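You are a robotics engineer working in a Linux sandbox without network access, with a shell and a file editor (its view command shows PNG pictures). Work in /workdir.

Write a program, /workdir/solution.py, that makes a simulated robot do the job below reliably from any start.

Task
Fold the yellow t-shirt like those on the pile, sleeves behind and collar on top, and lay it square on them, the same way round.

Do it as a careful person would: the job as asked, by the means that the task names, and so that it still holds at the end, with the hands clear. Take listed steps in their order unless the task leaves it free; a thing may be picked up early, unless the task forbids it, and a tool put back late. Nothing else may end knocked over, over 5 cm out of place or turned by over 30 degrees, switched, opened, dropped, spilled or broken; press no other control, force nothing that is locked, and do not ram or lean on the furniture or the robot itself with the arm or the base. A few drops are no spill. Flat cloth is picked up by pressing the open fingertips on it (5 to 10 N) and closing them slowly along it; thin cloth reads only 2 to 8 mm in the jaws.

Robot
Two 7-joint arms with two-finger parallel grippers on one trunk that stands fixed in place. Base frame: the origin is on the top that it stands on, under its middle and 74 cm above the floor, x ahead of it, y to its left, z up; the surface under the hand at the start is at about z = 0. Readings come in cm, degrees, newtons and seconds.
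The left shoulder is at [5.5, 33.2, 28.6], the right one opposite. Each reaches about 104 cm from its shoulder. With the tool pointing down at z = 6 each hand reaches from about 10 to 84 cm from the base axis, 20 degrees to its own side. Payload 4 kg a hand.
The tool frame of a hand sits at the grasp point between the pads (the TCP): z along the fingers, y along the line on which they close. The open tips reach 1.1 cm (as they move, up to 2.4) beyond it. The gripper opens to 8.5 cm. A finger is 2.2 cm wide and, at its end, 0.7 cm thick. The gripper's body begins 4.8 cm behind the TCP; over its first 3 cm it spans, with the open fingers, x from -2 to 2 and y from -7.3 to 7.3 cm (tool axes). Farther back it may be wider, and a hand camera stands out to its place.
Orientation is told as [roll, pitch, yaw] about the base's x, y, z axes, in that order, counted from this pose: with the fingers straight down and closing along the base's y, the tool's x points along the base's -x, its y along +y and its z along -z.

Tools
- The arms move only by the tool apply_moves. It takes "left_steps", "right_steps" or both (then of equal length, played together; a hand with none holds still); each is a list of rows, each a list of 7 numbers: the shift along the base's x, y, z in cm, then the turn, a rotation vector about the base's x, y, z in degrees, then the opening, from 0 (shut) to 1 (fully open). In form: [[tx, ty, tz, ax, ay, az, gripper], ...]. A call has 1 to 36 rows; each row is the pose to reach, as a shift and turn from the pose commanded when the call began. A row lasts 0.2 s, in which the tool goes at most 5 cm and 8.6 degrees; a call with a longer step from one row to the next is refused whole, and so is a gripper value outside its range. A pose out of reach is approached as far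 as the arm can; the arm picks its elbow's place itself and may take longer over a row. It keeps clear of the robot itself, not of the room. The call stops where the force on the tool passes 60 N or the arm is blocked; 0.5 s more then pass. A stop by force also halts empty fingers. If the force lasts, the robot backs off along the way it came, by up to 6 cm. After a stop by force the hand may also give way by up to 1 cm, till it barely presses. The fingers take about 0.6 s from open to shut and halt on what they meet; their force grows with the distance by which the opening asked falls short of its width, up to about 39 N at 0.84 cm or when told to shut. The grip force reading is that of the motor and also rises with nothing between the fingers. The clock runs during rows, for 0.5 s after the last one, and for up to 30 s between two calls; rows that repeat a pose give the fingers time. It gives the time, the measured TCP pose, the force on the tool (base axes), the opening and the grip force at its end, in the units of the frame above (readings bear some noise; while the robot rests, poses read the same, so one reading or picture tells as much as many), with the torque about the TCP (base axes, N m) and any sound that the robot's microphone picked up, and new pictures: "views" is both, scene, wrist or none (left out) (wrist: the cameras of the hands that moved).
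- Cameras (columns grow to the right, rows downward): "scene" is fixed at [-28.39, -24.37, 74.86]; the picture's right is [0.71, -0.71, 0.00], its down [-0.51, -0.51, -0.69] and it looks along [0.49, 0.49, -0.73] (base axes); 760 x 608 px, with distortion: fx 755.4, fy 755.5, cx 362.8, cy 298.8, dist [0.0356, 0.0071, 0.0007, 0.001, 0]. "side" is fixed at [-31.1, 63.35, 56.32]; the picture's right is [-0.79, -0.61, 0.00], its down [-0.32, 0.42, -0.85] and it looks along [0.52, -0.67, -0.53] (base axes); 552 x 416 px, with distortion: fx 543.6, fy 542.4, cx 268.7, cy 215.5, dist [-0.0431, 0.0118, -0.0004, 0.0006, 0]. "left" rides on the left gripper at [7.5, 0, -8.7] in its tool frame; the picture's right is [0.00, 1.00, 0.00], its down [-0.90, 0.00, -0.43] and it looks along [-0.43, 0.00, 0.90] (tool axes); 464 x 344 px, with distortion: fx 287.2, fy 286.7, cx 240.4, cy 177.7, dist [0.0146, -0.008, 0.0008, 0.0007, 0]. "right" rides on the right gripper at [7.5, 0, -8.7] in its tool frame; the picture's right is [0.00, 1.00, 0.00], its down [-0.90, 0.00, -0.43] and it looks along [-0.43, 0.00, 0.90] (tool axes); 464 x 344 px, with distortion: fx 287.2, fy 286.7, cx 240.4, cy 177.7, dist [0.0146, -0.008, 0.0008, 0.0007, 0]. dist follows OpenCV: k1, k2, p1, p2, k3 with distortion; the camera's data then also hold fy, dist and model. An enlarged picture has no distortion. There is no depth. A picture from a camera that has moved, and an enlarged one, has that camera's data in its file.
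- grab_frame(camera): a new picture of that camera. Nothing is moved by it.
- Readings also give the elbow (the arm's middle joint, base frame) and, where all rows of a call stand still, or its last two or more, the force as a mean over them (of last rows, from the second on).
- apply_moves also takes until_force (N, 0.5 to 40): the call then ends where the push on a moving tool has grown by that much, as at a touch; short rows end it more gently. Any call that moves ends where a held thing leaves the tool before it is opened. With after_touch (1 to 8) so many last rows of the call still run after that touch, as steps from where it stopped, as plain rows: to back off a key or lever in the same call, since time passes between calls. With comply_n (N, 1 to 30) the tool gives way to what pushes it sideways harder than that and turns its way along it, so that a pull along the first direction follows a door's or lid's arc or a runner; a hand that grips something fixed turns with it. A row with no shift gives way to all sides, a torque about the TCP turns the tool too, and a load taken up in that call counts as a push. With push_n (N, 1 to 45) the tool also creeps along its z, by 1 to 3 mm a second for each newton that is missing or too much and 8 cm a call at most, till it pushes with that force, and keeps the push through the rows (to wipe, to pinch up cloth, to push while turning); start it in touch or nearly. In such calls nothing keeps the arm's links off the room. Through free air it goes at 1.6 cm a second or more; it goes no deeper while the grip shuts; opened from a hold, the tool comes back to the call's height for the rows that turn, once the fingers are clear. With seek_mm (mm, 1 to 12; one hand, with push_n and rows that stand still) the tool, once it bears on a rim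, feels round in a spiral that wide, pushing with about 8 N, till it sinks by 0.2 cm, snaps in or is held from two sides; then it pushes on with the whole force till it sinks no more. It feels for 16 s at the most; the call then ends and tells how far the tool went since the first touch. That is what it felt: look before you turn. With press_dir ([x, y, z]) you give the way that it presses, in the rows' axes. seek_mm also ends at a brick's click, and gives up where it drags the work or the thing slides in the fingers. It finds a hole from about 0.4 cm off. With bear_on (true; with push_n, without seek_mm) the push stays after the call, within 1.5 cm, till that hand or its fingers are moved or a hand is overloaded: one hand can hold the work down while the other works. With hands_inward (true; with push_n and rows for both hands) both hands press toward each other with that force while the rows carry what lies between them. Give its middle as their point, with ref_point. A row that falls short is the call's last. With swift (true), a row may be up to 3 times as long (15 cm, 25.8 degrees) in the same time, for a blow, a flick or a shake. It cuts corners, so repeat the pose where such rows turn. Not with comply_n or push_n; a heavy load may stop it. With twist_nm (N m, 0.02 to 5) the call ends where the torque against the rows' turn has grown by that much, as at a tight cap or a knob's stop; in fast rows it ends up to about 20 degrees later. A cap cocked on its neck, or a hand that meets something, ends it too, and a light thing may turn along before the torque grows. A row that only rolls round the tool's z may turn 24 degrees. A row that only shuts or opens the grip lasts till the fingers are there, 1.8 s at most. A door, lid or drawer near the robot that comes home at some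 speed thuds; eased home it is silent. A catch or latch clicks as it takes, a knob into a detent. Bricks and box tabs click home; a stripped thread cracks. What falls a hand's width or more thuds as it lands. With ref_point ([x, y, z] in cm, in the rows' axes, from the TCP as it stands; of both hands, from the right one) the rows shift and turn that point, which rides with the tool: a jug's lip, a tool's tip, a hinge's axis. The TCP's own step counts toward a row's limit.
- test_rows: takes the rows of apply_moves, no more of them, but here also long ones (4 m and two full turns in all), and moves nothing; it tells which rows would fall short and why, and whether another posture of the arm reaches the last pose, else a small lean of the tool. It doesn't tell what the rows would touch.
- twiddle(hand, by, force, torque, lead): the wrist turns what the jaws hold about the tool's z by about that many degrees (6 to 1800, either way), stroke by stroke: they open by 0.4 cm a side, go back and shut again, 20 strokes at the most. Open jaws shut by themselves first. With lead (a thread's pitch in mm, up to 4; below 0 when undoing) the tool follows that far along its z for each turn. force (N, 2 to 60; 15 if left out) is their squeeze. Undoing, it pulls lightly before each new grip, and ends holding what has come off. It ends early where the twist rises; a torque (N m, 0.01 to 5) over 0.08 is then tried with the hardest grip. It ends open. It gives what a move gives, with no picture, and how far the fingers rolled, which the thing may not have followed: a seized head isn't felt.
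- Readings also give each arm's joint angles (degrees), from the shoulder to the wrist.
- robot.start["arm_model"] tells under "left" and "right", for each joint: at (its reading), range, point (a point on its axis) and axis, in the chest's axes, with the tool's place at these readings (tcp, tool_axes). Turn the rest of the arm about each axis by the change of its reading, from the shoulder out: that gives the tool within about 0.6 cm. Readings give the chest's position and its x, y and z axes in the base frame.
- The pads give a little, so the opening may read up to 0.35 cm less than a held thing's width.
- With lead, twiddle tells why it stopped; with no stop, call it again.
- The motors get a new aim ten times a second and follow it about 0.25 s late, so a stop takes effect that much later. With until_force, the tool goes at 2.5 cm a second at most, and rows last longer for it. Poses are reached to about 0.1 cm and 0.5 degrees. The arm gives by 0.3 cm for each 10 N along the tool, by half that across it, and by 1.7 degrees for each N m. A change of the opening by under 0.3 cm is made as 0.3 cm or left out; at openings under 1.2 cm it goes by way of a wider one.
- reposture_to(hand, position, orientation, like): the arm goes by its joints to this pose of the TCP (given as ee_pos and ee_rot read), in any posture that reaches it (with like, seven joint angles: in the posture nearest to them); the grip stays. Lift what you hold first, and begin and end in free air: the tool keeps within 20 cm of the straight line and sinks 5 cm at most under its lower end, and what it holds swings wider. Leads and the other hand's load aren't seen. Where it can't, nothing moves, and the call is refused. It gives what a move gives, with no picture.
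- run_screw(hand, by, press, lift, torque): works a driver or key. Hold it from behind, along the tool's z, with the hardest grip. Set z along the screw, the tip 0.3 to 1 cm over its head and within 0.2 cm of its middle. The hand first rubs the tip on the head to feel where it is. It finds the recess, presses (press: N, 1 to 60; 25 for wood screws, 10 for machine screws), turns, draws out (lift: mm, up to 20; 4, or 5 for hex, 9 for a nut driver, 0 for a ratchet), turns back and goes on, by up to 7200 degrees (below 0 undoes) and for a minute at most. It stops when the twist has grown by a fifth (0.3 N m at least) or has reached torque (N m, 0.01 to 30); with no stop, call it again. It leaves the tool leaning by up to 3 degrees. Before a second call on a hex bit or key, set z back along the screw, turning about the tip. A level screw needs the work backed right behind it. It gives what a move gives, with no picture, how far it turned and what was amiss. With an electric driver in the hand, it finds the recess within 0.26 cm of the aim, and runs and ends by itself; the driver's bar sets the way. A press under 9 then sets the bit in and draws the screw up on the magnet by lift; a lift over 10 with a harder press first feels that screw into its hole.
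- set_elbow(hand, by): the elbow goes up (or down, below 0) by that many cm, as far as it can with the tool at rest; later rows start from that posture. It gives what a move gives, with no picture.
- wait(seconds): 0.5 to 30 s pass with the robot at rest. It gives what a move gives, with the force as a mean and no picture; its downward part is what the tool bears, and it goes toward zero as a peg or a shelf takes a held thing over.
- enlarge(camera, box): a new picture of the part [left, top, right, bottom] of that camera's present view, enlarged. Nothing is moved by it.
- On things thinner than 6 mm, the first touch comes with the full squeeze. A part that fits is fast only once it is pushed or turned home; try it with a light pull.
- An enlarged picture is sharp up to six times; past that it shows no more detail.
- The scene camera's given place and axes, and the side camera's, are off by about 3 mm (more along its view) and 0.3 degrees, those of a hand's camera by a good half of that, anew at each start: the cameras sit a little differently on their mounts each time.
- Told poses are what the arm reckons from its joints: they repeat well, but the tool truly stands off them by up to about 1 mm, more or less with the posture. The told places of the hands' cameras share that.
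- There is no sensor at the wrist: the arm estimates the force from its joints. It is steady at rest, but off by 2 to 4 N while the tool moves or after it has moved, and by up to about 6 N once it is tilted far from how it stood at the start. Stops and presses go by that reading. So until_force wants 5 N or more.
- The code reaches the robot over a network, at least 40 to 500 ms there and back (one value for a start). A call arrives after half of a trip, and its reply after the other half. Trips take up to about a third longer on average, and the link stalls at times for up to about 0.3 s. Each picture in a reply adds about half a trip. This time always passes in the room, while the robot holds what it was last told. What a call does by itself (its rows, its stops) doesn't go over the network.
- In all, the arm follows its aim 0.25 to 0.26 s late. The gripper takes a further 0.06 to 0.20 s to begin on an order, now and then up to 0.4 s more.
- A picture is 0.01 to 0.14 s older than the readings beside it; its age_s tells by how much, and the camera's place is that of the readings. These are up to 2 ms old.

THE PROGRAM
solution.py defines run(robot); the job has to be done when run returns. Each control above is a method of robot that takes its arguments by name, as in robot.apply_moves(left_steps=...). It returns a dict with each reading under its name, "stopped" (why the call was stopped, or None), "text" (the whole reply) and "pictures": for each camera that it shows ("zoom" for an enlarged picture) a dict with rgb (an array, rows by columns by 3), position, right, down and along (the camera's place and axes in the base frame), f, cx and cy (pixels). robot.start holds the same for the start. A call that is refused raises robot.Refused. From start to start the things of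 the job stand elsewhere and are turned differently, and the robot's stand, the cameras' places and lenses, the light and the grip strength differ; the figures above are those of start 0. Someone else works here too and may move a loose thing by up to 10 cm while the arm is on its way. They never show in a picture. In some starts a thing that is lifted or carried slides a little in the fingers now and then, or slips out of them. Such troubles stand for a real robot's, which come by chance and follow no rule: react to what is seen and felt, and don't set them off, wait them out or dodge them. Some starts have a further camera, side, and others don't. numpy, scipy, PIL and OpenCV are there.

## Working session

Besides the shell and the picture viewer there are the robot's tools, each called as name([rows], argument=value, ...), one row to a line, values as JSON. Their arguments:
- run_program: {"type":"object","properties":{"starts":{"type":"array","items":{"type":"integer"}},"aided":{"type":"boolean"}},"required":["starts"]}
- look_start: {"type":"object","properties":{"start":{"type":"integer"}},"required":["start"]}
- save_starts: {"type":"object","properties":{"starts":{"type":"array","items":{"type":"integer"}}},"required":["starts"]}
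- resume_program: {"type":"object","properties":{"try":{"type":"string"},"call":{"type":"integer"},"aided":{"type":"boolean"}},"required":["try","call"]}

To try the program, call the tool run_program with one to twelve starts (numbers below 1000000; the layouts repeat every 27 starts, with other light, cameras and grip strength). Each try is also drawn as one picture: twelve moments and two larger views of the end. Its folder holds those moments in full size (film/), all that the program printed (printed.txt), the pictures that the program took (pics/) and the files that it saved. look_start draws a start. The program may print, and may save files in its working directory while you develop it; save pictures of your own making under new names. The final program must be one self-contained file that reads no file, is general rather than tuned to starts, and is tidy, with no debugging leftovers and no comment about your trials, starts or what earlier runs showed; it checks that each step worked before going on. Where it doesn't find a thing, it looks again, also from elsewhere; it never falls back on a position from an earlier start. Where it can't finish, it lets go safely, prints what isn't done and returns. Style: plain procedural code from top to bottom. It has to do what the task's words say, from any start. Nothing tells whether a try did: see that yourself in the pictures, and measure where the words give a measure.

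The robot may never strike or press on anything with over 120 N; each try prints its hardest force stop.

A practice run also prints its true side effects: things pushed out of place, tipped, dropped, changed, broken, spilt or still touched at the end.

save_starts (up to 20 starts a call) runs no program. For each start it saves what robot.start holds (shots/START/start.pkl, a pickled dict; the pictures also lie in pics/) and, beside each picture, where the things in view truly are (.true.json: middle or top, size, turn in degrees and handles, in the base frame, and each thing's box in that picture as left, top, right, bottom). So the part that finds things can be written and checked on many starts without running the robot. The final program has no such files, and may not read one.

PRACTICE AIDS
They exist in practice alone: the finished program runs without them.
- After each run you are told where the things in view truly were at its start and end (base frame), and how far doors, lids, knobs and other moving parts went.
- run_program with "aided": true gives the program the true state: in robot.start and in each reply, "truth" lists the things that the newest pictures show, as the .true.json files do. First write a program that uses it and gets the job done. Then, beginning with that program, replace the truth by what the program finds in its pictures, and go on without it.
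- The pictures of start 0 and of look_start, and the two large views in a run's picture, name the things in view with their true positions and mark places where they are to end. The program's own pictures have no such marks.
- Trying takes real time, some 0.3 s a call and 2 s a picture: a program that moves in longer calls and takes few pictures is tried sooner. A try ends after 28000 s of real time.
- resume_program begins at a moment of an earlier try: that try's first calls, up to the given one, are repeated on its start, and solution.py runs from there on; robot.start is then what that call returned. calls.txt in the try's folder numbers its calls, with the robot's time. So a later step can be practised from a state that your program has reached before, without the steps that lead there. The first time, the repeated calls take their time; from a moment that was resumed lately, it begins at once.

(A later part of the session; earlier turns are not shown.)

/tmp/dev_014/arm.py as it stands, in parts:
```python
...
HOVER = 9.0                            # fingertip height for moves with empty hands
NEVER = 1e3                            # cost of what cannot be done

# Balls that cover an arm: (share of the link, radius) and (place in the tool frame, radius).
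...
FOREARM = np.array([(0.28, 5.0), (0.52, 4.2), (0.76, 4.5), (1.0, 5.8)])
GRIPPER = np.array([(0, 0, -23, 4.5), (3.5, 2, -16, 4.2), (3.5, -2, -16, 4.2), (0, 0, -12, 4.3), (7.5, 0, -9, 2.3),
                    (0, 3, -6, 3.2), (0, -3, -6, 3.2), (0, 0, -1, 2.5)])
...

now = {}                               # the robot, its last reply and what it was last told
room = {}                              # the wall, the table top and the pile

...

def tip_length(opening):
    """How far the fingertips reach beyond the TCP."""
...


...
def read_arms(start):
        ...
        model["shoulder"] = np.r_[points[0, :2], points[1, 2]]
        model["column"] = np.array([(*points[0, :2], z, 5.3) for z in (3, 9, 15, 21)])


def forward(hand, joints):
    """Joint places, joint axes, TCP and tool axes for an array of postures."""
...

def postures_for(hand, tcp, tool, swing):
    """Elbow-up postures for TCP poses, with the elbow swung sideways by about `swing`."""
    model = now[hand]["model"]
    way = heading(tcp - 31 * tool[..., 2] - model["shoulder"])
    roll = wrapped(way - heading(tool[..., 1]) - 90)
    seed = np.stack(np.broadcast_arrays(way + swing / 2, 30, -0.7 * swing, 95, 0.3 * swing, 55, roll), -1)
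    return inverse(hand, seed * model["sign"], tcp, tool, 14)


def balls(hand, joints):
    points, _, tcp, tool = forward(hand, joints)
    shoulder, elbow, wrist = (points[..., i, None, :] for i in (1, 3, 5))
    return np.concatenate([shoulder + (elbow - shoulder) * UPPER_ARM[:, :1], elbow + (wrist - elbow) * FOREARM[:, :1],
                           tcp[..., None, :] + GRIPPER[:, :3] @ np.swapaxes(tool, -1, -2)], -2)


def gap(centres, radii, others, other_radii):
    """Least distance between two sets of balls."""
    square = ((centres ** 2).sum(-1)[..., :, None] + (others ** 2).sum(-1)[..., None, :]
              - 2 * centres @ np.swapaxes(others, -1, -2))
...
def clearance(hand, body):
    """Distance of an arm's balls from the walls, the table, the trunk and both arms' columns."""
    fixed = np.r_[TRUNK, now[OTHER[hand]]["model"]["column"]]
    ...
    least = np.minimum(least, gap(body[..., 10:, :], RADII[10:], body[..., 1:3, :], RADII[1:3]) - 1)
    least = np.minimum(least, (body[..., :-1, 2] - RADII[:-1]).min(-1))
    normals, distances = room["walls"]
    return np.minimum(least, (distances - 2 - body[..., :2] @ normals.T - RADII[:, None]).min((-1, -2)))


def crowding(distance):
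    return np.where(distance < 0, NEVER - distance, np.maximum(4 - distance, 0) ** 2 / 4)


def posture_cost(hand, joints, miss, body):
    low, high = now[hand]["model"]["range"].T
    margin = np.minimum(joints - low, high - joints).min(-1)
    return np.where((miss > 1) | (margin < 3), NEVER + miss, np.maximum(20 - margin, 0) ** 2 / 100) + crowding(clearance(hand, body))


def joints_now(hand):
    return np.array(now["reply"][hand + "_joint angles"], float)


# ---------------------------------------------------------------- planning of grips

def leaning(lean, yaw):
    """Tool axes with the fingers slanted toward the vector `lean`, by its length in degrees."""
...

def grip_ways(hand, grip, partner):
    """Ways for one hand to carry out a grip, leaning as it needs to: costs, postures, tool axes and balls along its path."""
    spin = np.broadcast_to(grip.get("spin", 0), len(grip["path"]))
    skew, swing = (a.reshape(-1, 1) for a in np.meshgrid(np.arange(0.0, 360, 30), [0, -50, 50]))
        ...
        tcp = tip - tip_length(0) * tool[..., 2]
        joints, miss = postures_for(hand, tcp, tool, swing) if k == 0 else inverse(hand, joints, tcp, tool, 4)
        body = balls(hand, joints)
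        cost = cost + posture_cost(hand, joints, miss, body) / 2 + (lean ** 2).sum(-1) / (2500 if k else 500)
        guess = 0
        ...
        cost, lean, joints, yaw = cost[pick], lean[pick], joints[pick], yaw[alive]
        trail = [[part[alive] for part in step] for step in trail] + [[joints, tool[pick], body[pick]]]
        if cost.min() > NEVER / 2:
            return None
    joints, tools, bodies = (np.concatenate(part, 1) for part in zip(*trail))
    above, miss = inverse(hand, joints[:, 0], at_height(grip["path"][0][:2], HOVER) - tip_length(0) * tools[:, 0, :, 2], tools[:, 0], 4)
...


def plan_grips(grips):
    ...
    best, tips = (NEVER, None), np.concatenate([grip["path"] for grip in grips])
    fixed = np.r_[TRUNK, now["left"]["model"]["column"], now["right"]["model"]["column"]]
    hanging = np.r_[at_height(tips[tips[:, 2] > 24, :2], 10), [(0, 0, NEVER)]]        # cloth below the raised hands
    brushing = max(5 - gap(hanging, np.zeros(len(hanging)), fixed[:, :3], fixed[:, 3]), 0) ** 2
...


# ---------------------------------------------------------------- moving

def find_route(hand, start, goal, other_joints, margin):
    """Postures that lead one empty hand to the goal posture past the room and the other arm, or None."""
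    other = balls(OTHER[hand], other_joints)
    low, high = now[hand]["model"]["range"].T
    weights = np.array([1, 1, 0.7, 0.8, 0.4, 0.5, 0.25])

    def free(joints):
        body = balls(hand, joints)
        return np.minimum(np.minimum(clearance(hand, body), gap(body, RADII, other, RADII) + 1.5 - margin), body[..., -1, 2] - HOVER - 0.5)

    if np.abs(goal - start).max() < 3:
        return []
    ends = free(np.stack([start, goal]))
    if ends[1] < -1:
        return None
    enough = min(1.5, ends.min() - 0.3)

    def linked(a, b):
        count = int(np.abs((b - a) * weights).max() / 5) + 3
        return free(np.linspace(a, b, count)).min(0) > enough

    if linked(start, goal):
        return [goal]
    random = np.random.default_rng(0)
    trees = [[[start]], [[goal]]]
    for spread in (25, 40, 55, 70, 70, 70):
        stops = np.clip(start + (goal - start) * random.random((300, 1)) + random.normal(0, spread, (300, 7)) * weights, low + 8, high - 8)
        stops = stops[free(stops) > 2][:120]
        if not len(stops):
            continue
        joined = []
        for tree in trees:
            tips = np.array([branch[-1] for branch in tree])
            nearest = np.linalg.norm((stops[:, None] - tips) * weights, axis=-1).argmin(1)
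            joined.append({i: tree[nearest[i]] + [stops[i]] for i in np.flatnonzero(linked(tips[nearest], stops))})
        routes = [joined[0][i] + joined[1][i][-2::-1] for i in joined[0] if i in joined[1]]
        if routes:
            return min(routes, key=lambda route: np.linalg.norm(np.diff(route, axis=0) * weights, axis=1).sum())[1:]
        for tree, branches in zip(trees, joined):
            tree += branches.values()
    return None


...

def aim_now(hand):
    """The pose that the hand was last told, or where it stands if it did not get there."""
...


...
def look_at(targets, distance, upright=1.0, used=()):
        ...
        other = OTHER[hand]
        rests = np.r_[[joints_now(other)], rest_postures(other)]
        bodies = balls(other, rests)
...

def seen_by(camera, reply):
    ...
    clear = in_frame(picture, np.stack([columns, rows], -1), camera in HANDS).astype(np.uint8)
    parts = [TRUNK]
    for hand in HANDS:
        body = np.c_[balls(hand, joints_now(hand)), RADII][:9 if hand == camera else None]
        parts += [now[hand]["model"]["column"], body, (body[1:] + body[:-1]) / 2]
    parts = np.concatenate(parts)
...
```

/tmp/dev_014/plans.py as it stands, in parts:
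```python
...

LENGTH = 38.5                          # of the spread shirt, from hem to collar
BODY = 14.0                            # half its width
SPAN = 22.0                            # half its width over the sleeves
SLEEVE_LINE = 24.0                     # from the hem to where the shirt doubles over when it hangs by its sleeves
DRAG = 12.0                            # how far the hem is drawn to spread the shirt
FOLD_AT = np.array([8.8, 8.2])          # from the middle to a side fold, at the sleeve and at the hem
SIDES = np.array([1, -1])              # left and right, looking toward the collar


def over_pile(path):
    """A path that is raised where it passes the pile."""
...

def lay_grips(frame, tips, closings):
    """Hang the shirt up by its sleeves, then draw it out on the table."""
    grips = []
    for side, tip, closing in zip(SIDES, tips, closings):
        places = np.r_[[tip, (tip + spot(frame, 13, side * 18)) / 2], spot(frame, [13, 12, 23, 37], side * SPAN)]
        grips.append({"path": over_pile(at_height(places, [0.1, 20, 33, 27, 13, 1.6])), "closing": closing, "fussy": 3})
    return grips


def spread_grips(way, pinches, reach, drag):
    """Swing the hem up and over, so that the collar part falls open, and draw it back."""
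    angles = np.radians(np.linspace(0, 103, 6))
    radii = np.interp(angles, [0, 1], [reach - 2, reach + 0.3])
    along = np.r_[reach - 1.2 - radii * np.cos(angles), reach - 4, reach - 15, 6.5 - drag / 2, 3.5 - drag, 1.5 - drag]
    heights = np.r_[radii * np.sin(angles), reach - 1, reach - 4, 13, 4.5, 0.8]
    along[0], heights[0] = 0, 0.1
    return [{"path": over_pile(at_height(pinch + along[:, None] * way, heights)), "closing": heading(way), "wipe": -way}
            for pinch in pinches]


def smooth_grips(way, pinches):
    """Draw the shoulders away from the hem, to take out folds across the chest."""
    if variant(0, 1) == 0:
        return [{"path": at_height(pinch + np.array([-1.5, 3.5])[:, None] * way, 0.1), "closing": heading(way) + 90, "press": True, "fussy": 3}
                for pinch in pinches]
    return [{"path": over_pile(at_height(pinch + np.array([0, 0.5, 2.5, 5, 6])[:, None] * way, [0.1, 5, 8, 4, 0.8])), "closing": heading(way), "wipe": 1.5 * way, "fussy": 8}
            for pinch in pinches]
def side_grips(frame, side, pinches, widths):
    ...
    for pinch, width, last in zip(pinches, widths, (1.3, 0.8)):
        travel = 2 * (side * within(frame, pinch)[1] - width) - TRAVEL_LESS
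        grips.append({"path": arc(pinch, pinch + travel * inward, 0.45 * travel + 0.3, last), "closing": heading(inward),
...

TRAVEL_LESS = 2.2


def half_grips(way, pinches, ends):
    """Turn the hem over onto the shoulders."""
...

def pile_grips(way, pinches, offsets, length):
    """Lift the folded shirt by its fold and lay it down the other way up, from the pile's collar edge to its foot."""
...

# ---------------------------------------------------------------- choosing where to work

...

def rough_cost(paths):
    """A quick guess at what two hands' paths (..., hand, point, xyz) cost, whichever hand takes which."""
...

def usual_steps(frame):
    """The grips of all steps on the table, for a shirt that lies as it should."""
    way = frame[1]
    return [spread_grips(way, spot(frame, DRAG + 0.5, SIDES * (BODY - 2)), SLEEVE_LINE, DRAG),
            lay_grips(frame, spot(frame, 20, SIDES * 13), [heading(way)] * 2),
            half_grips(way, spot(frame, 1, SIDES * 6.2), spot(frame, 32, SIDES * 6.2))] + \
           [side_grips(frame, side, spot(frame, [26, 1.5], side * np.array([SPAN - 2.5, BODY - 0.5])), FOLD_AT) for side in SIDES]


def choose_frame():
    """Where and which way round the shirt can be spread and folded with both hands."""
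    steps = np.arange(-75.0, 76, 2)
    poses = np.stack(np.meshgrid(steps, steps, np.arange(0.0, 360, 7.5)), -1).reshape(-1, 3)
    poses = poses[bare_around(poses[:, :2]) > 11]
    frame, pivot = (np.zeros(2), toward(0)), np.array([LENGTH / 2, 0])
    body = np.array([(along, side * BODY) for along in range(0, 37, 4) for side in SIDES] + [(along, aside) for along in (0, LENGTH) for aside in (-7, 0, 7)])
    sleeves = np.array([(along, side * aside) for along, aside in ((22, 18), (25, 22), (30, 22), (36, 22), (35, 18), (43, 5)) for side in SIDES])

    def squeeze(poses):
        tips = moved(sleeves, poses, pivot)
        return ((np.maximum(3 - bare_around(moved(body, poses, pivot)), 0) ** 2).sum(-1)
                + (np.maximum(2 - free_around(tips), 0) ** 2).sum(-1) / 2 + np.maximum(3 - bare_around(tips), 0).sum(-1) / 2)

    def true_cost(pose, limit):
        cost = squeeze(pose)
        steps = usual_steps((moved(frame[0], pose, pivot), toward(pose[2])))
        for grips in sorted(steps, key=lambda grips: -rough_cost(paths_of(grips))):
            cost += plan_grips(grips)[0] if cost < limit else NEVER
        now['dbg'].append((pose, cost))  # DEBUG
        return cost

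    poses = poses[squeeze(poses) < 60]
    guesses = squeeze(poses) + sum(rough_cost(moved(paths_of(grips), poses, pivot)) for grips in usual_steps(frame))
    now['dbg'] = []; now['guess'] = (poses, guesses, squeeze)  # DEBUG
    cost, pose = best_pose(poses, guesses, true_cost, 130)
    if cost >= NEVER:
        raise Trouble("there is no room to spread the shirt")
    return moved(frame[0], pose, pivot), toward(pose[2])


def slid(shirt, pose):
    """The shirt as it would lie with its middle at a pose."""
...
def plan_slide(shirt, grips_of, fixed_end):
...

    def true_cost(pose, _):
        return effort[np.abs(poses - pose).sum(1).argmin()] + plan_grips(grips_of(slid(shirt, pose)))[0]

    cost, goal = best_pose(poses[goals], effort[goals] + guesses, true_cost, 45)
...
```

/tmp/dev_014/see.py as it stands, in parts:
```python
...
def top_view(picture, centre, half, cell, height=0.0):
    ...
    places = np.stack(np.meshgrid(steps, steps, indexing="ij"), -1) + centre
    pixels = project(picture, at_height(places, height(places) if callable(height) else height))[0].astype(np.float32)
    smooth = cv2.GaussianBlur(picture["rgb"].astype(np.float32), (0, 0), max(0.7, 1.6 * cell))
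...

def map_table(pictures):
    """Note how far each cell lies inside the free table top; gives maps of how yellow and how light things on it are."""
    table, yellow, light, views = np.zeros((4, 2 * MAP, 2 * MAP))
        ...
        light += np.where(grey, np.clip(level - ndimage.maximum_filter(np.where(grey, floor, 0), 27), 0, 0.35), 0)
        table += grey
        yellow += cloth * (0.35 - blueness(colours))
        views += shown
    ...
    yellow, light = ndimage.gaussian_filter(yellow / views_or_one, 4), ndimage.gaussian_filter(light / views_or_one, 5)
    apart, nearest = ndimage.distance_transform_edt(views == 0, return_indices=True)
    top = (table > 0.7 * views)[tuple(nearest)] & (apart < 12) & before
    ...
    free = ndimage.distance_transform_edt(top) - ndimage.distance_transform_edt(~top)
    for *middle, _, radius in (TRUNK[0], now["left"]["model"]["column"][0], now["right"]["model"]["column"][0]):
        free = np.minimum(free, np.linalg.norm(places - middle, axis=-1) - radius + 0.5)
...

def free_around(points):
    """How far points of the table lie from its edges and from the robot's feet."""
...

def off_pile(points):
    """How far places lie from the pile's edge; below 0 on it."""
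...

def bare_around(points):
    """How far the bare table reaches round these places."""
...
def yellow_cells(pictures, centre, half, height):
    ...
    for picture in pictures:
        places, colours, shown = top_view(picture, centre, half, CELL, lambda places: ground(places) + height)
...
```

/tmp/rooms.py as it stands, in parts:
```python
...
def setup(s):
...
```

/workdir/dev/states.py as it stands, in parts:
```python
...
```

```bash
cd /workdir && python - <<'E'
import re
t=open('dev/arm.py').read()
def sub(a,b,cnt=1):
    global t
    assert t.count(a)>=1,a
    t=t.replace(a,b) if cnt==0 else t.replace(a,b,cnt)
def between(a,b,new):
    global t
    i=t.index(a); j=t.index(b,i); t=t[:i]+new+t[j:]
sub('''NEVER = 1e3                            # cost of what cannot be done
''','''CEILING = 92.0                         # the arms stay about as low as the robot's head
NEVER = 1e3                            # cost of what cannot be done
SWEEP = np.array([1, 1, 0.7, 0.8, 0.4, 0.5, 0.25])        # how much of the arm each joint swings
''')
sub('(7.5, 0, -9, 2.3)','(7.5, 0, -9, 3.2)')
sub('''now = {}                               # the robot, its last reply and what it was last told
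room = {}                              # the wall, the table top and the pile''','''now = {"missed": []}                   # the robot, its last reply, what it was last told and postures that it didn't get to
room = {}                              # the robot's posts, the wall, the table top and the pile''')
sub('''def tip_length(opening):''','''def finer(path, parts):
    """A path, along the first axis, with each step cut into parts."""
    shares = (np.arange(parts) / parts).reshape((1, -1) + (1,) * (path.ndim - 1))
    return np.concatenate([(path[:-1, None] + shares * np.diff(path, axis=0)[:, None]).reshape((-1,) + path.shape[1:]), path[-1:]])


def off_pile(points):
    """How far places lie from the pile's edge; below 0 on it."""
    pile = room["pile"]
    beyond = np.abs((np.asarray(points) - pile["middle"]) @ np.stack([pile["way"], across(pile["way"])], 1)) - pile["size"] / 2 - 0.5
    return np.linalg.norm(np.maximum(beyond, 0), axis=-1) + np.minimum(beyond.max(-1), 0)


def tip_length(opening):''')
sub('''        model["column"] = np.array([(*points[0, :2], z, 5.3) for z in (3, 9, 15, 21)])
''','''        model["column"] = np.array([(*points[0, :2], z, 5.3) for z in (3, 9, 15, 21)])
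        model["plain"] = plain_postures(hand)
    room["posts"] = np.r_[TRUNK, now["left"]["model"]["column"], now["right"]["model"]["column"]]
''')
between('def postures_for','def balls','''def postures_for(hand, tcp, tool, swing):
    """Elbow-up postures for TCP poses, with the elbow swung sideways by about `swing`; the arm never turns through its outer side."""
    model = now[hand]["model"]
    inward = heading(-model["shoulder"])
    way = inward + wrapped(heading(tcp - 31 * tool[..., 2] - model["shoulder"]) - inward)
    first, roll = np.clip(way + swing / 2, -155, 155), wrapped(way - heading(tool[..., 1]) - 90)
    seed = np.stack(np.broadcast_arrays(first, 30, way - first - 0.2 * swing, 95, 0.3 * swing, 55, roll), -1)
    return inverse(hand, seed * model["sign"], tcp, tool, 12)


def plain_postures(hand):
    """A net of postures round the shoulder, with the elbow up and the fingers down."""
    shoulder = now[hand]["model"]["shoulder"]
    way, out, z, roll = (a.ravel() for a in np.meshgrid(heading(-shoulder) + np.arange(-175, 176, 14), [22, 31, 43, 57], [15, 28, 42], [-90, 90]))
    joints, miss = postures_for(hand, at_height(shoulder[:2] + out[:, None] * toward(way), z), turn(UP, way + roll) @ DOWN, 0 * way)
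    return joints[strain(hand, joints, miss) < 3]


''')
sub('''    least = np.minimum(least, (body[..., :-1, 2] - RADII[:-1]).min(-1))
''','''    least = np.minimum(least, np.minimum((body[..., :-1, 2] - RADII[:-1]).min(-1) + 1, CEILING - (body[..., 2] + RADII).max(-1)))
''')
sub('''"""Distance of an arm's balls from the walls, the table, the trunk and both arms' columns."""''','''"""Distance of an arm's balls from the walls, the table, the ceiling, the trunk and both arms' columns."""''')
between('def crowding','def joints_now','''def crowding(distance):
    return np.where(distance < 0, NEVER - distance, np.maximum(4 - distance, 0) ** 2 / 4)


def strain(hand, joints, miss):
    """The cost of postures that miss their pose, are near a joint's end or are twisted."""
    low, high = now[hand]["model"]["range"].T
    margin = np.minimum(joints - low, high - joints).min(-1)
    twist = (np.maximum(np.abs(joints[..., [2, 4]]) - 60, 0) ** 2).sum(-1) / 1000
    return np.where((miss > 1) | (margin < 3), NEVER + miss, np.maximum(20 - margin, 0) ** 2 / 100 + twist)


def posture_cost(hand, joints, miss, body):
    return strain(hand, joints, miss) + crowding(clearance(hand, body))


''')
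between('    joints, tools, bodies = (np.concatenate(part, 1)','# ---------------------------------------------------------------- moving','''    joints, tools = (np.concatenate(part, 1) for part in zip(*trail))
    tip = at_height(grip["path"][0][:2], HOVER + 0.7 * grip["path"][0][2])
    above, miss = inverse(hand, joints[:, 0], tip - tip_length(0) * tools[:, 0, :, 2], tools[:, 0], 4)
    bodies = balls(hand, np.concatenate([above[None], finer(joints.swapaxes(0, 1), 3)]).swapaxes(0, 1))
    cost = cost[:, 0] + strain(hand, above, miss) + crowding(clearance(hand, bodies).min(1)) + np.abs(above - joints_now(hand)).max(1) / 300
    for missed in now["missed"]:
        cost += 15 * (np.abs(above - missed).max(1) < 20)
    return cost, above, tools, bodies


def path_cost(paths):
    """The cost of fingers that pass close by the pile, and of cloth between two hands that brushes a post."""
    tips = finer(paths.swapaxes(0, 1), 3)
    low = tips[tips[..., 2] < room["pile"]["top"] - 0.8]
    cost = 2 * crowding(off_pile(low[:, :2]).min(initial=99) - 2.2)
    if len(paths) == 2:
        cloth = np.linspace(tips[:, 0], tips[:, 1], 9)
        cloth = np.r_[cloth.reshape(-1, 3), at_height(cloth[2:-2, tips[..., 2].min(1) > 12, :2], 9).reshape(-1, 3)]
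        cost += 2 * crowding(gap(cloth, np.zeros(len(cloth)), room["posts"][:, :3], room["posts"][:, 3]) + 0.5)
    return cost


def paths_of(grips):
    return np.array([grip["path"] for grip in grips])


def plan_grips(grips, limit=NEVER / 2):
    """Share one or two grips out among the hands; gives the cost and each hand's grip, first posture and tool axes."""
    best, toll = (limit, None), path_cost(paths_of(grips))
    for order in (HANDS, HANDS[::-1]):
        ways = []
        for hand, grip, partner in zip(order, grips, grips[::-1] if len(grips) == 2 else [None]):
            ways.append(grip_ways(hand, grip, partner, best[0] - toll - sum(way[0].min() for way in ways)))
            if ways[-1] is None:
                break
        else:
            cost = ways[0][0] + toll
            if len(grips) == 2:
                apart = gap(ways[0][3][:, None], RADII, ways[1][3][None], RADII).min(-1)
                cost = cost[:, None] + ways[1][0] + crowding(apart - 0.5) + np.maximum(9 - apart, 0) / 3
            pick = np.unravel_index(cost.argmin(), cost.shape)
            if cost[pick] < best[0]:
                best = (cost[pick], {hand: dict(grip, joints=way[1][i], tools=way[2][i], bodies=way[3][i])
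                                     for hand, grip, way, i in zip(order, grips, ways, pick)})
    return best if best[1] else (NEVER, None)


''')
sub('def grip_ways(hand, grip, partner):','def grip_ways(hand, grip, partner, limit):')
sub('''    """Ways for one hand to carry out a grip, leaning as it needs to: costs, postures, tool axes and balls along its path."""
''','''    """Ways for one hand to carry out a grip, leaning as it needs to: costs, first postures, tool axes and balls along its path."""
    if limit < 0:
        return None
''')
sub('inverse(hand, joints, tcp, tool, 4)\n        body','inverse(hand, joints, tcp, tool, 3)\n        body')
sub('(2500 if k else 500)','(2500 if k else 300)')
sub('''        trail = [[part[alive] for part in step] for step in trail] + [[joints, tool[pick], body[pick]]]
        if cost.min() > NEVER / 2:''','''        trail = [[part[alive] for part in step] for step in trail] + [[joints, tool[pick]]]
        if cost.min() > limit:''')
between('def find_route','def aim_now','''def find_route(hand, start, goal, other_joints, margin):
    """Postures that lead one empty hand to the goal posture past the room and the other arm, or None."""
    other = balls(OTHER[hand], other_joints)

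    def spare(joints):
        body = balls(hand, joints)
        return np.minimum(np.minimum(clearance(hand, body), gap(body, RADII, other, RADII) - margin), 3 * (body[..., -1, 2] - HOVER - 1))

    def spare_between(firsts, seconds):
        counts = (np.abs((seconds - firsts) * SWEEP).max(1) / 5).astype(int) + 3
        starts, link = np.cumsum(counts) - counts, np.repeat(np.arange(len(counts)), counts)
        shares = (np.arange(len(link)) - starts[link]) / (counts[link] - 1)
        return np.minimum.reduceat(spare(firsts[link] + shares[:, None] * (seconds - firsts)[link]), starts)

    ends = np.stack([start, goal])
    least = spare(ends)
    if np.abs(goal - start).max() < 3:
        return []
    if least[1] < -1:
        return None
    if spare_between(ends[:1], ends[1:])[0] > min(least.min(), 4) - 0.5:
        return [goal]
    _, _, tcp, tool = forward(hand, ends)
    shifts = np.array([at_height(far * toward(way), rise) for way in range(0, 360, 45) for far, rise in ((8, 0), (10, 10), (22, 6))])
    aside, miss = inverse(hand, ends[:, None], tcp[:, None] + shifts, tool[:, None], 6)
    plain, ways = now[hand]["model"]["plain"], heading(np.r_[tcp, -now[hand]["model"]["shoulder"][None] * 9] - now[hand]["model"]["shoulder"])
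    nodes = np.r_[aside[strain(hand, aside, miss) < 4], plain[np.abs(plain[:, 0] - ends[:, 0].mean()) < np.ptp(ends[:, 0]) / 2 + 70]]
    nodes = np.r_[ends, nodes[spare(nodes) > min(least.min(), 1.5)]]
    lengths = np.linalg.norm((nodes[:, None] - nodes) * SWEEP, axis=-1)
    is_plain = np.isin(nodes[:, 0], plain[:, 0])
    linked = lengths.argsort(1).argsort(1) < 7
    linked |= (lengths + NEVER * ~is_plain).argsort(1).argsort(1) < np.where(np.arange(len(nodes)) < 2, 40, 5)[:, None]
    linked[0, 1] = True
    firsts, seconds = np.nonzero(np.triu(linked | linked.T, 1))
    spares = np.full(lengths.shape, -NEVER)
    spares[firsts, seconds] = spares[seconds, firsts] = spare_between(nodes[firsts], nodes[seconds])
    tolls = np.where(spares > min(least.min() - 0.5, 1), (lengths + 3) * (1 + np.maximum(5 - spares, 0) ** 2 / 4), 0)
    effort, before = sparse.csgraph.dijkstra(tolls, False, 1, return_predecessors=True)
    if np.isinf(effort[0]):
        return None
    route = [0]
    while route[-1] != 1:
        route.append(before[route[-1]])
    stops = []
    while len(route) > 1:              # cut the corners where that brings the arm no nearer to anything
        enough = np.minimum(np.minimum.accumulate(spares[route[:-1], route[1:]]), 4.5) - 0.3
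        route = route[np.flatnonzero(spare_between(nodes[[route[0]] * len(enough)], nodes[route[1:]]) > enough)[-1] + 1:]
        stops.append(nodes[route[0]])
    return stops


def hop_to(hand, goal, retries=1):
    """Go straight to a posture by the joints, in hops that keep the tool near a straight line; tells whether the arm got there."""
    path = np.linspace(joints_now(hand), goal, 9)
    _, _, tcp, tool = forward(hand, path)
    bow = np.linalg.norm(tcp - np.linspace(tcp[0], tcp[-1], 9), axis=1).max()
    if bow > 13 or tcp[:, 2].min() < tcp[[0, -1], 2].min() - 3 or np.abs((goal - path[0]) * SWEEP).max() > 80:
        return hop_to(hand, path[4]) and hop_to(hand, goal)
    angles = Rotation.from_matrix(tool[-1] @ DOWN).as_euler("xyz", degrees=True)
    try:
        now["reply"] = now["robot"].reposture_to(hand=hand, position=tcp[-1].tolist(), orientation=angles.tolist(), like=goal.tolist())
    except now["robot"].Refused:
        note('REFUSED', [], hand, path[0].round(), goal.round())
        return retries > 0 and hop_to(hand, path[4], 0) and hop_to(hand, goal, 0)
    now[hand]["aim"] = None
    astray = np.linalg.norm(balls(hand, joints_now(hand)) - balls(hand, goal), axis=1).max()
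    note('hop', [hand], hand, goal.round().astype(int).tolist(), *(['ASTRAY', round(astray), joints_now(hand).round()] if astray > 3 else []))
    if now["reply"]["stopped"]:
        raise Trouble("the arm was stopped on its way")
    return astray < 6


def rest_postures(hand):
    """The present posture and plain ones with room round them, the nearest first."""
    joints = now[hand]["model"]["plain"]
    joints = joints[clearance(hand, balls(hand, joints)) > 3]
    return np.r_[[joints_now(hand)], joints[np.argsort(np.abs(joints - joints_now(hand)) @ SWEEP)]]


def out_of_the_way(hand, bodies, spare=6.0):
    """The nearest rest posture that keeps the spare distance, or most of it, from the other arm's balls."""
    rests = rest_postures(hand)
    return rests[np.minimum(gap(balls(hand, rests)[:, None], RADII, bodies, RADII).min(1), spare).argmax()]


def take_postures(goals):
    """Bring the empty hands to the given postures, one after the other; an arm in the way draws back first. Tells whether it could."""
    for margin, drawn_back in ((2, 0), (2, 1), (2, 2), (0, 0), (0, 1), (0, 2)):
        for first, second in (HANDS, HANDS[::-1]):
            legs = [(hand, goals.get(hand, joints_now(hand))) for hand in (first, second)]
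            for hand in (second, first)[:drawn_back]:
                sweep = balls(OTHER[hand], np.linspace(joints_now(OTHER[hand]), dict(legs)[OTHER[hand]], 6))
                legs.insert(0, (hand, out_of_the_way(hand, sweep, 10)))
            joints, stops = {hand: joints_now(hand) for hand in HANDS}, []
            for hand, goal in legs:
                route = find_route(hand, joints[hand], goal, joints[OTHER[hand]], margin)
                if route is None:
                    break
                joints[hand] = goal
                stops += [(hand, stop) for stop in route]
            else:
                if all(hop_to(hand, stop) for hand, stop in stops):
                    return True
    now["missed"] += goals.values()
    note('NO WAY', [], {h: (joints_now(h).round().tolist(), g.round().tolist()) for h, g in goals.items()})
    return False


''')
sub('''    plain, ways = now[hand]["model"]["plain"], heading(np.r_[tcp, -now[hand]["model"]["shoulder"][None] * 9] - now[hand]["model"]["shoulder"])
''','''    plain = now[hand]["model"]["plain"]
''')
sub('''    fixed = np.r_[TRUNK, now["left"]["model"]["column"], now["right"]["model"]["column"]]
    seen &= (sight_gap(eye, targets, fixed[:, :3], fixed[:, 3]) > 0)''','''    seen &= (sight_gap(eye, targets, room["posts"][:, :3], room["posts"][:, 3]) > 0)''')
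sub('rests = np.r_[[joints_now(other)], rest_postures(other)]','rests = rest_postures(other)')
sub('''    parts = [TRUNK]
''','''    parts = [room["posts"]]
''')
sub('parts += [now[hand]["model"]["column"], body, (body[1:] + body[:-1]) / 2]','parts += [body, (body[1:] + body[:-1]) / 2]')
open('dev/arm.py','w').write(t)

t=open('dev/see.py').read()
between('def off_pile','def bare_around','')
between('    apart, nearest = ndimage.distance_transform_edt(views == 0','def free_around','''    (normal,), (distance,) = room["walls"]
    depth, along = distance - places @ normal, places @ across(normal)
    sums = np.histogram2d(depth.ravel(), along.ravel(), (np.arange(2 * MAP), np.arange(-MAP, MAP)), weights=(table / views_or_one - 0.7 * (views > 0) - 0.03).ravel())[0]
    sums = sums.cumsum(0).cumsum(1)
    deep, left, right = np.unravel_index((sums[:, :, None] - sums[:, None]).argmax(), sums.shape + sums.shape[1:])
    free = np.minimum(np.minimum(depth, deep + 1 - depth), np.minimum(left + 1 - MAP - along, along - right - 1 + MAP))
    now['dbg'] = (deep, left - MAP, right - MAP); now['tab'] = table / views_or_one - (views == 0)  # DEBUG
    for *middle, _, radius in room["posts"][room["posts"][:, 2] < 5]:
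        free = np.minimum(free, np.linalg.norm(places - middle, axis=-1) - radius + 0.5)
    room["free"] = free
    return yellow * (free > 0), light * (free > 4)


''')
sub('        table += grey\n','        table += grey | cloth & before\n')
sub('''"""Note how far each cell lies inside the free table top; gives maps of how yellow and how light things on it are."""''','''"""Note how far each cell lies inside the free table top, a rectangle at the wall; gives maps of how yellow and how light things on it are."""''')
sub('top_view(picture, centre, half, CELL, lambda places: ground(places) + height)','top_view(picture, centre, half, CELL, height)')
sub('at_height(places, height(places) if callable(height) else height)','at_height(places, height)')
open('dev/see.py','w').write(t)
E
cat > /tmp/mt.py <<'E'
from rooms import *
ims=[]
for s in (27,28,29,30,31,34,39,45,47,49,50,52):
    rb=Fake(s%27); now['robot']=rb; now['reply']=rb.start; read_arms(rb.start)
    P,Q,Y,W=pickle.load(open(f'/workdir/runs/013_start{s}/views.pkl','rb'))
    H=[p for p in P if p['rgb'].shape[0]==344][2:]
    w=find_wall(P,2); room['walls']=(w[0][None],np.array([w[1]])); ye,li=map_table(H); print(s,heading(w[0]).round(),w[1],now['dbg'],peak_of(ye),peak_of(li))
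    im=np.repeat((np.clip(now['tab'],0,1)*200)[...,None],3,2).astype(np.uint8); im[now['tab']<0]=(0,0,120); im[np.abs(room['free'])<0.6]=(255,0,0); ims.append(cv2.resize(im[::-1,::-1],(270,270),interpolation=0))
cv2.imwrite('/workdir/dev/v.png',np.vstack([np.hstack(ims[k:k+4]) for k in (0,4,8)])[...,::-1])
print([len(now[h]['model']['plain']) for h in HANDS])
E
cd /tmp && python mt.py
```

```text
27 45.0 44.0 (np.int64(171), np.int64(-90), np.int64(88)) [-90. -90.] [-90. -90.]
28 44.0 43.5 (np.int64(170), np.int64(-90), np.int64(88)) [-90. -90.] [-90. -90.]
29 45.0 43.5 (np.int64(51), np.int64(88), np.int64(-66)) [ 12. -13.] [ 43. -23.]
30 46.0 44.5 (np.int64(171), np.int64(-90), np.int64(88)) [-90. -90.] [-90. -90.]
31 45.0 44.0 (np.int64(52), np.int64(88), np.int64(-66)) [ 10. -13.] [ 45. -25.]
34 0.0 59.5 (np.int64(149), np.int64(-88), np.int64(88)) [-90. -90.] [-90. -90.]
39 45.0 44.0 (np.int64(51), np.int64(88), np.int64(-67)) [ 12. -14.] [ 35. -19.]
45 180.0 49.0 (np.int64(138), np.int64(-88), np.int64(88)) [-90. -90.] [-90. -90.]
47 45.0 44.0 (np.int64(52), np.int64(88), np.int64(-66)) [  6. -15.] [ 45. -25.]
49 180.0 39.5 (np.int64(128), np.int64(-88), np.int64(40)) [-90. -90.] [-90. -90.]
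50 180.0 54.5 (np.int64(143), np.int64(-90), np.int64(88)) [-90. -90.] [-90. -90.]
52 0.0 58.5 (np.int64(148), np.int64(-88), np.int64(88)) [-90. -90.] [-90. -90.]
[470, 470]
```

View /workdir/dev/v.png

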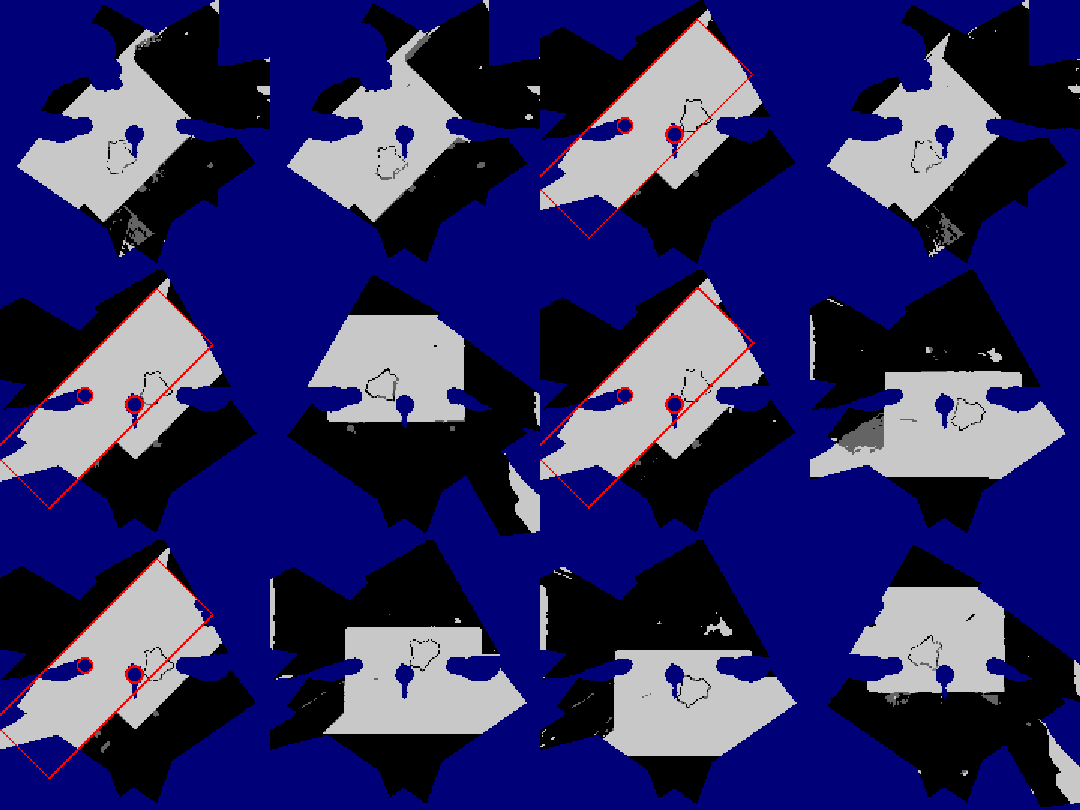

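```bash
cd /workdir && ls runs/014_start66/pics runs/014_start66/film; python - <<'E'
import cv2,glob,numpy as np
fs=sorted(glob.glob('/workdir/runs/014_start66/pics/*.png'))
fs=[f for f in fs if cv2.imread(f).shape[0]==344][2:]
ims=[cv2.resize(cv2.imread(f),(348,258)) for f in fs][:8]
while len(ims)<8: ims.append(0*ims[0])
cv2.imwrite('/workdir/dev/v.png',np.vstack([np.hstack(ims[:4]),np.hstack(ims[4:])]))
E
```

```text
runs/014_start66/film:
00_0s.png
01_14s.png
02_28s.png
03_39s.png
04_51s.png
05_62s.png
06_68s.png
07_109s.png
08_137s.png
09_157s.png
10_176s.png
11_193s.png

runs/014_start66/pics:
000_left.json
000_left.png
000_right.json
000_right.png
000_scene.json
000_scene.png
000_side.json
000_side.png
004_right.json
004_right.png
009_left.json
009_left.png
014_left.json
014_left.png
022_right.json
022_right.png
027_left.json
027_left.png
045_left.json
045_left.png
056_left.json
056_left.png
```

View /workdir/dev/v.png

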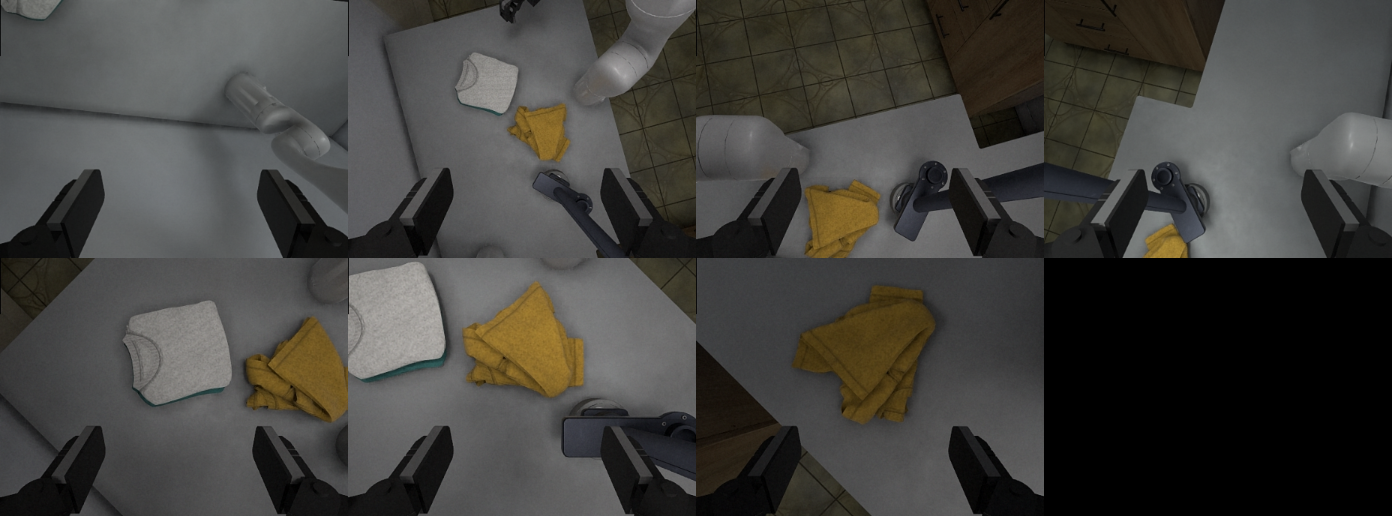

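```bash
cd /workdir && python - <<'E'
t=open('dev/see.py').read(); o=open('/tmp/dev_014/see.py').read()
i=t.index('def map_table'); j=t.index('def free_around')
new=o[o.index('def map_table'):o.index('def free_around')].replace('''(TRUNK[0], now["left"]["model"]["column"][0], now["right"]["model"]["column"][0])''','''room["posts"][room["posts"][:, 2] < 5]''')
open('dev/see.py','w').write(t[:i]+new+t[j:])

t=open('dev/plans.py').read()
def sub(a,b):
    global t
    assert t.count(a)>=1,a
    t=t.replace(a,b,1)
def between(a,b,new):
    global t
    i=t.index(a); j=t.index(b,i); t=t[:i]+new+t[j:]
between('LENGTH = 38.5','def over_pile','''LENGTH = 38.5                          # of the spread shirt, from hem to collar
BODY = 14.0                            # half its width
SPAN = 22.0                            # half its width over the sleeves
SLEEVE_LINE = 26.0                     # from the hem to where the shirt doubles over when it hangs by its sleeves
DRAG = 6.0                             # how far the hem is drawn to spread the shirt
FOLD_AT = np.array([9.3, 8.1])         # from the middle to a side fold, at the sleeve and at the hem
SIDES = np.array([1, -1])              # left and right, looking toward the collar


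''')
between('def lay_grips','def smooth_grips','''def lay_grips(frame, tips, closings):
    """Hang the shirt up by its sleeves, then draw it out on the table."""
    grips = []
    for side, tip, closing in zip(SIDES, tips, closings):
        places = np.r_[tip + np.array([0, 0.2, 0.5])[:, None] * (spot(frame, DRAG + 1, side * 18) - tip),
                       spot(frame, DRAG + np.array([1, 0, 11, 25]), side * SPAN)]
        grips.append({"path": over_pile(at_height(places, [0.1, 9, 20, 33, 27, 13, 1.6])), "closing": closing, "fussy": 3})
    return grips


def spread_grips(way, pinches, reach, drag, swing=103):
    """Swing the hem up and over, so that the collar part falls open, and draw it back."""
    angles = np.radians(np.linspace(0, swing, 6))
    radii = np.interp(angles, [0, 1], [reach - 2, reach + 0.3])
    along = np.r_[reach - 1.2 - radii * np.cos(angles), reach - 6, reach - 15, 6.5 - drag / 2, 3.5 - drag, 1.5 - drag]
    heights = np.r_[radii * np.sin(angles), reach - 1, reach - 4, 13, 4.5, 0.8]
    along[0], heights[0] = 0, 0.1
    return [{"path": over_pile(at_height(pinch + along[:, None] * way, heights)), "closing": heading(way), "wipe": -way}
            for pinch in pinches]


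''')
between('    if variant(0, 1) == 0:','    return [{"path": over_pile(at_height(pinch + np.array([0, 0.5','')
sub('''"""Draw the shoulders away from the hem, to take out folds across the chest."""''','''"""Lift the shoulders away from the hem, to take out folds across the chest."""''')
sub(' - width) - TRAVEL_LESS',' - width - 1.1)')
sub('TRAVEL_LESS = 2.2\n\n\n','')
between('def pile_grips','# ---------------------------------------------------------------- choosing','''def pile_grips(way, pinches, offsets, end, turn_over):
    """Lift the folded shirt by the edge from which it reaches along `way`, and lay that edge at the frame `end`."""
    spin = wrapped(heading(-end[1] if turn_over else end[1]) - heading(way))
    middle = np.mean(pinches - offsets[:, None] * across(way), axis=0) + 15 * way
    shares = np.linspace(0, 1, 3 + int(max(np.linalg.norm(spot(end, 23, 0) - middle) / 8, abs(spin) / 25)))
    top, base, grips = room["pile"]["top"], ground(middle - 6 * way), []
    for pinch, offset in zip(pinches, offsets):
        lift = at_height(pinch + np.array([0, 5, 12])[:, None] * way, base + np.array([0.3, 11, 19]))
        flight = middle + shares[:, None] * (spot(end, 23, 0) - middle) + offset * across(toward(heading(way) + spin * shares))
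        landing = at_height(spot(end, [22.5, 18, 12, 7.3, 3.9], -offset if turn_over else offset), top + np.array([18.4, 16, 12, 7, 1.3]))
        grips.append({"path": np.r_[lift, at_height(flight, top + 24), landing], "closing": heading(way), "opening": 0.5,
                      "spin": spin * np.r_[0, 0, 0, shares, np.ones(5)], "wipe": -3 * end[1]})
    return grips


''')
between('def paths_of','def rough_cost','')
between('def usual_steps','def slid','''def usual_steps(frame):
    """The grips of all steps on the table, for a shirt that lies as it should."""
    way = frame[1]
    return [spread_grips(way, spot(frame, DRAG + 0.5, SIDES * (BODY - 2)), SLEEVE_LINE, DRAG),
            lay_grips(frame, spot(frame, DRAG + 10, SIDES * 13), [heading(way)] * 2),
            half_grips(way, spot(frame, 1, SIDES * 6.2), spot(frame, 32, SIDES * 6.2))] + \\
           [side_grips(frame, side, spot(frame, [28, 1.7], side * np.array([SPAN - 1.2, BODY - 0.4])), FOLD_AT) for side in SIDES]


def choose_frame():
    """Where and which way round the shirt can be spread and folded with both hands."""
    steps = np.arange(-75.0, 76, 2)
    poses = np.stack(np.meshgrid(steps, steps, np.arange(0.0, 360, 7.5)), -1).reshape(-1, 3)
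    poses = poses[bare_around(poses[:, :2]) > 11]
    frame, pivot = (np.zeros(2), toward(0)), np.array([LENGTH / 2, 0])
    body = np.array([(along, side * BODY) for along in range(0, 37, 4) for side in SIDES]
                    + [(along, aside) for along in (0, LENGTH + 3) for aside in (-7, 0, 7)])
    sleeves = np.array([(along, side * aside) for along, aside in ((22, 18), (25, 22), (28, 21), (32, 22), (35, 18), (40, 12)) for side in SIDES])

    def squeeze(poses):
        tips = moved(sleeves, poses, pivot)
        return ((np.maximum(3 - bare_around(moved(body, poses, pivot)), 0) ** 2).sum(-1)
                + (np.maximum(2 - free_around(tips), 0) ** 2).sum(-1) / 2 + np.maximum(3.5 - off_pile(tips), 0).sum(-1))

    def true_cost(pose, limit):
        cost = squeeze(pose)
        steps = usual_steps((moved(frame[0], pose, pivot), toward(pose[2])))
        for grips in sorted(steps, key=lambda grips: -rough_cost(paths_of(grips))):
            cost += plan_grips(grips, min(limit + 5 - cost, 60))[0]
        now['dbg'].append((pose, cost))  # DEBUG
        return cost

    poses = poses[squeeze(poses) < 60]
    guesses = squeeze(poses) + sum(rough_cost(moved(paths_of(grips), poses, pivot)) for grips in usual_steps(frame))
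    now['dbg'] = []; now['guess'] = (poses, guesses, squeeze)  # DEBUG
    cost, pose = best_pose(poses, guesses, true_cost, 130)
    if cost >= NEVER:
        raise Trouble("there is no room to spread the shirt")
    return moved(frame[0], pose, pivot), toward(pose[2])


''')
sub('''    def true_cost(pose, _):
        return effort[np.abs(poses - pose).sum(1).argmin()] + plan_grips(grips_of(slid(shirt, pose)))[0]
''','''    def true_cost(pose, limit):
        cost = effort[np.abs(poses - pose).sum(1).argmin()]
        return cost + plan_grips(grips_of(slid(shirt, pose)), min(limit + 5 - cost, 80))[0]
''')
sub('''            cost += plan_grips(grips, min(limit + 5 - cost, 60))[0]''','''            cost += plan_grips(grips, min(limit + 5 - cost, 60))[0] if cost < NEVER else 0''')
open('dev/plans.py','w').write(t)
E
cat > /tmp/rooms.py <<'E'
import sys,glob,pickle,re,os; sys.path.insert(0,'/workdir/dev'); os.chdir('/tmp')
from plans import *; from fake import Fake; from walls import *; import common
BASE={}
for l in (0,1,3,8,14,16,17,21,24): BASE[l]=27
for l in (2,4,6,9,11,12,13,15,20,26): BASE[l]=29
for l in (5,7,10,19,25): BASE[l]=34
BASE.update({18:45,22:49,23:50})
def setup(s):
    """room of layout s%27: the map of its stance with the true pile; the heap moved to its true place"""
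    l=s%27; b=BASE[l]; now.clear(); now['missed']=[]; room.clear()
    rb=Fake(l); now['robot']=rb; now['reply']=rb.start
    r,sh=pickle.load(open(f'/tmp/room{b}.pkl','rb')); room.update(r); read_arms(rb.start)
    if l not in (18,22,23):
        T=common.truth(l); T0=common.truth(b%27); w=T['folded white t-shirt']
        room['pile']=dict(room['pile'],middle=np.array(w['centre'][:2]),way=toward(w['yaw']+90.))
        y,y0=T['yellow t-shirt'],T0['yellow t-shirt']; d=lambda y:heading(np.array(y['neck'][:2])-y['own_corners'][0][:2])
        sh=dict(sh,**{k:moved(sh[k],np.r_[y['centre'][:2],d(y)-d(y0)],np.array(y0['centre'][:2])) for k in ('area','outline')})
    return sh
E
cat > /tmp/c1.py <<'E'
from rooms import *
import time
for s in map(int,sys.argv[1:]):
    setup(s); t=time.time(); f=f'/tmp/reach{BASE[s%27]}.pkl'
    if not os.path.exists(f): chart_reach(); pickle.dump((now['left']['reach'],now['right']['reach']),open(f,'wb'))
    now['left']['reach'],now['right']['reach']=pickle.load(open(f,'rb')); t1=time.time()
    try: fr=choose_frame()
    except Trouble: fr=None
    D=sorted(now['dbg'],key=lambda x:x[1]); P,G,sq=now['guess']
    print(s,'t %.0f %.0f'%(t1-t,time.time()-t1),len(P),'ok',sum(d[1]<NEVER for d in D),[(d[0].tolist(),round(d[1]),round(sq(d[0])),[i for i,e in enumerate(now['dbg']) if e is d][0]) for d in D[:2]],fr and [round(plan_grips(g)[0]) for g in usual_steps(fr)],flush=True)
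    if fr: pickle.dump(fr,open(f'/tmp/fr{s%27}.pkl','wb'))
E
cd /tmp; export OMP_NUM_THREADS=1 OPENBLAS_NUM_THREADS=1; (python c1.py 0 7 18 22 > o1.txt 2>&1 & python c1.py 2 12 20 23 > o2.txt 2>&1; wait); cat o1.txt o2.txt
```

```text
0 t 15 86 9471 ok 11 [([-29.0, 21.0, 45.0], 44, 1, 2), ([-25.0, 19.0, 52.5], 44, 0, 10)] [6, 6, 9, 13, 9]
7 t 14 105 8866 ok 5 [([29.0, 9.0, 157.5], 26, 0, 8), ([31.0, 11.0, 165.0], 29, 1, 3)] [3, 3, 9, 2, 10]
18 t 17 48 11771 ok 9 [([-19.0, -21.0, 322.5], 83, 8, 96), ([-21.0, -21.0, 307.5], 84, 1, 38)] [11, 27, 13, 12, 13]
22 t 16 4 6539 ok 0 [([-9.0, -27.0, 315.0], 1000, 0, 15), ([-15.0, -27.0, 82.5], 1001, 1, 65)] None
2 t 19 27 6004 ok 4 [([23.0, -5.0, 60.0], 86, 17, 13), ([25.0, -3.0, 52.5], 91, 18, 33)] [12, 23, 8, 15, 10]
12 t 0 16 5182 ok 0 [([-23.0, 43.0, 112.5], 1000, 0, 99), ([-17.0, 41.0, 90.0], 1001, 1, 72)] None
20 t 0 36 6740 ok 3 [([23.0, -5.0, 60.0], 62, 4, 2), ([25.0, -1.0, 60.0], 64, 2, 0)] [9, 18, 9, 15, 7]
23 t 17 93 10926 ok 8 [([-23.0, -25.0, 315.0], 66, 0, 21), ([-21.0, -21.0, 307.5], 67, 4, 42)] [13, 12, 11, 10, 20]
```

```bash
cd /tmp; export OMP_NUM_THREADS=1 OPENBLAS_NUM_THREADS=1; cat > pf.py <<'E'
from rooms import *
import cProfile,pstats
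setup(7); fr=pickle.load(open('/tmp/fr7.pkl','rb'))
cProfile.run('for k in range(3): [plan_grips(g) for g in usual_steps(fr)]','/tmp/prof')
pstats.Stats('/tmp/prof').sort_stats('tottime').print_stats(9)
E
python pf.py | tail -16
```

```text
   Ordered by: internal time
   List reduced from 157 to 9 due to restriction <9>

   ncalls  tottime  percall  cumtime  percall filename:lineno(function)
     2001    1.427    0.001    1.662    0.001 /workdir/dev/arm.py:158(gap)
     3090    0.859    0.000    2.454    0.001 /workdir/dev/arm.py:106(forward)
    22524    0.497    0.000    1.512    0.000 /workdir/dev/arm.py:62(turn)
    17577    0.349    0.000    0.349    0.000 {method 'reduce' of 'numpy.ufunc' objects}
      504    0.249    0.000    2.897    0.006 /workdir/dev/arm.py:119(inverse)
```

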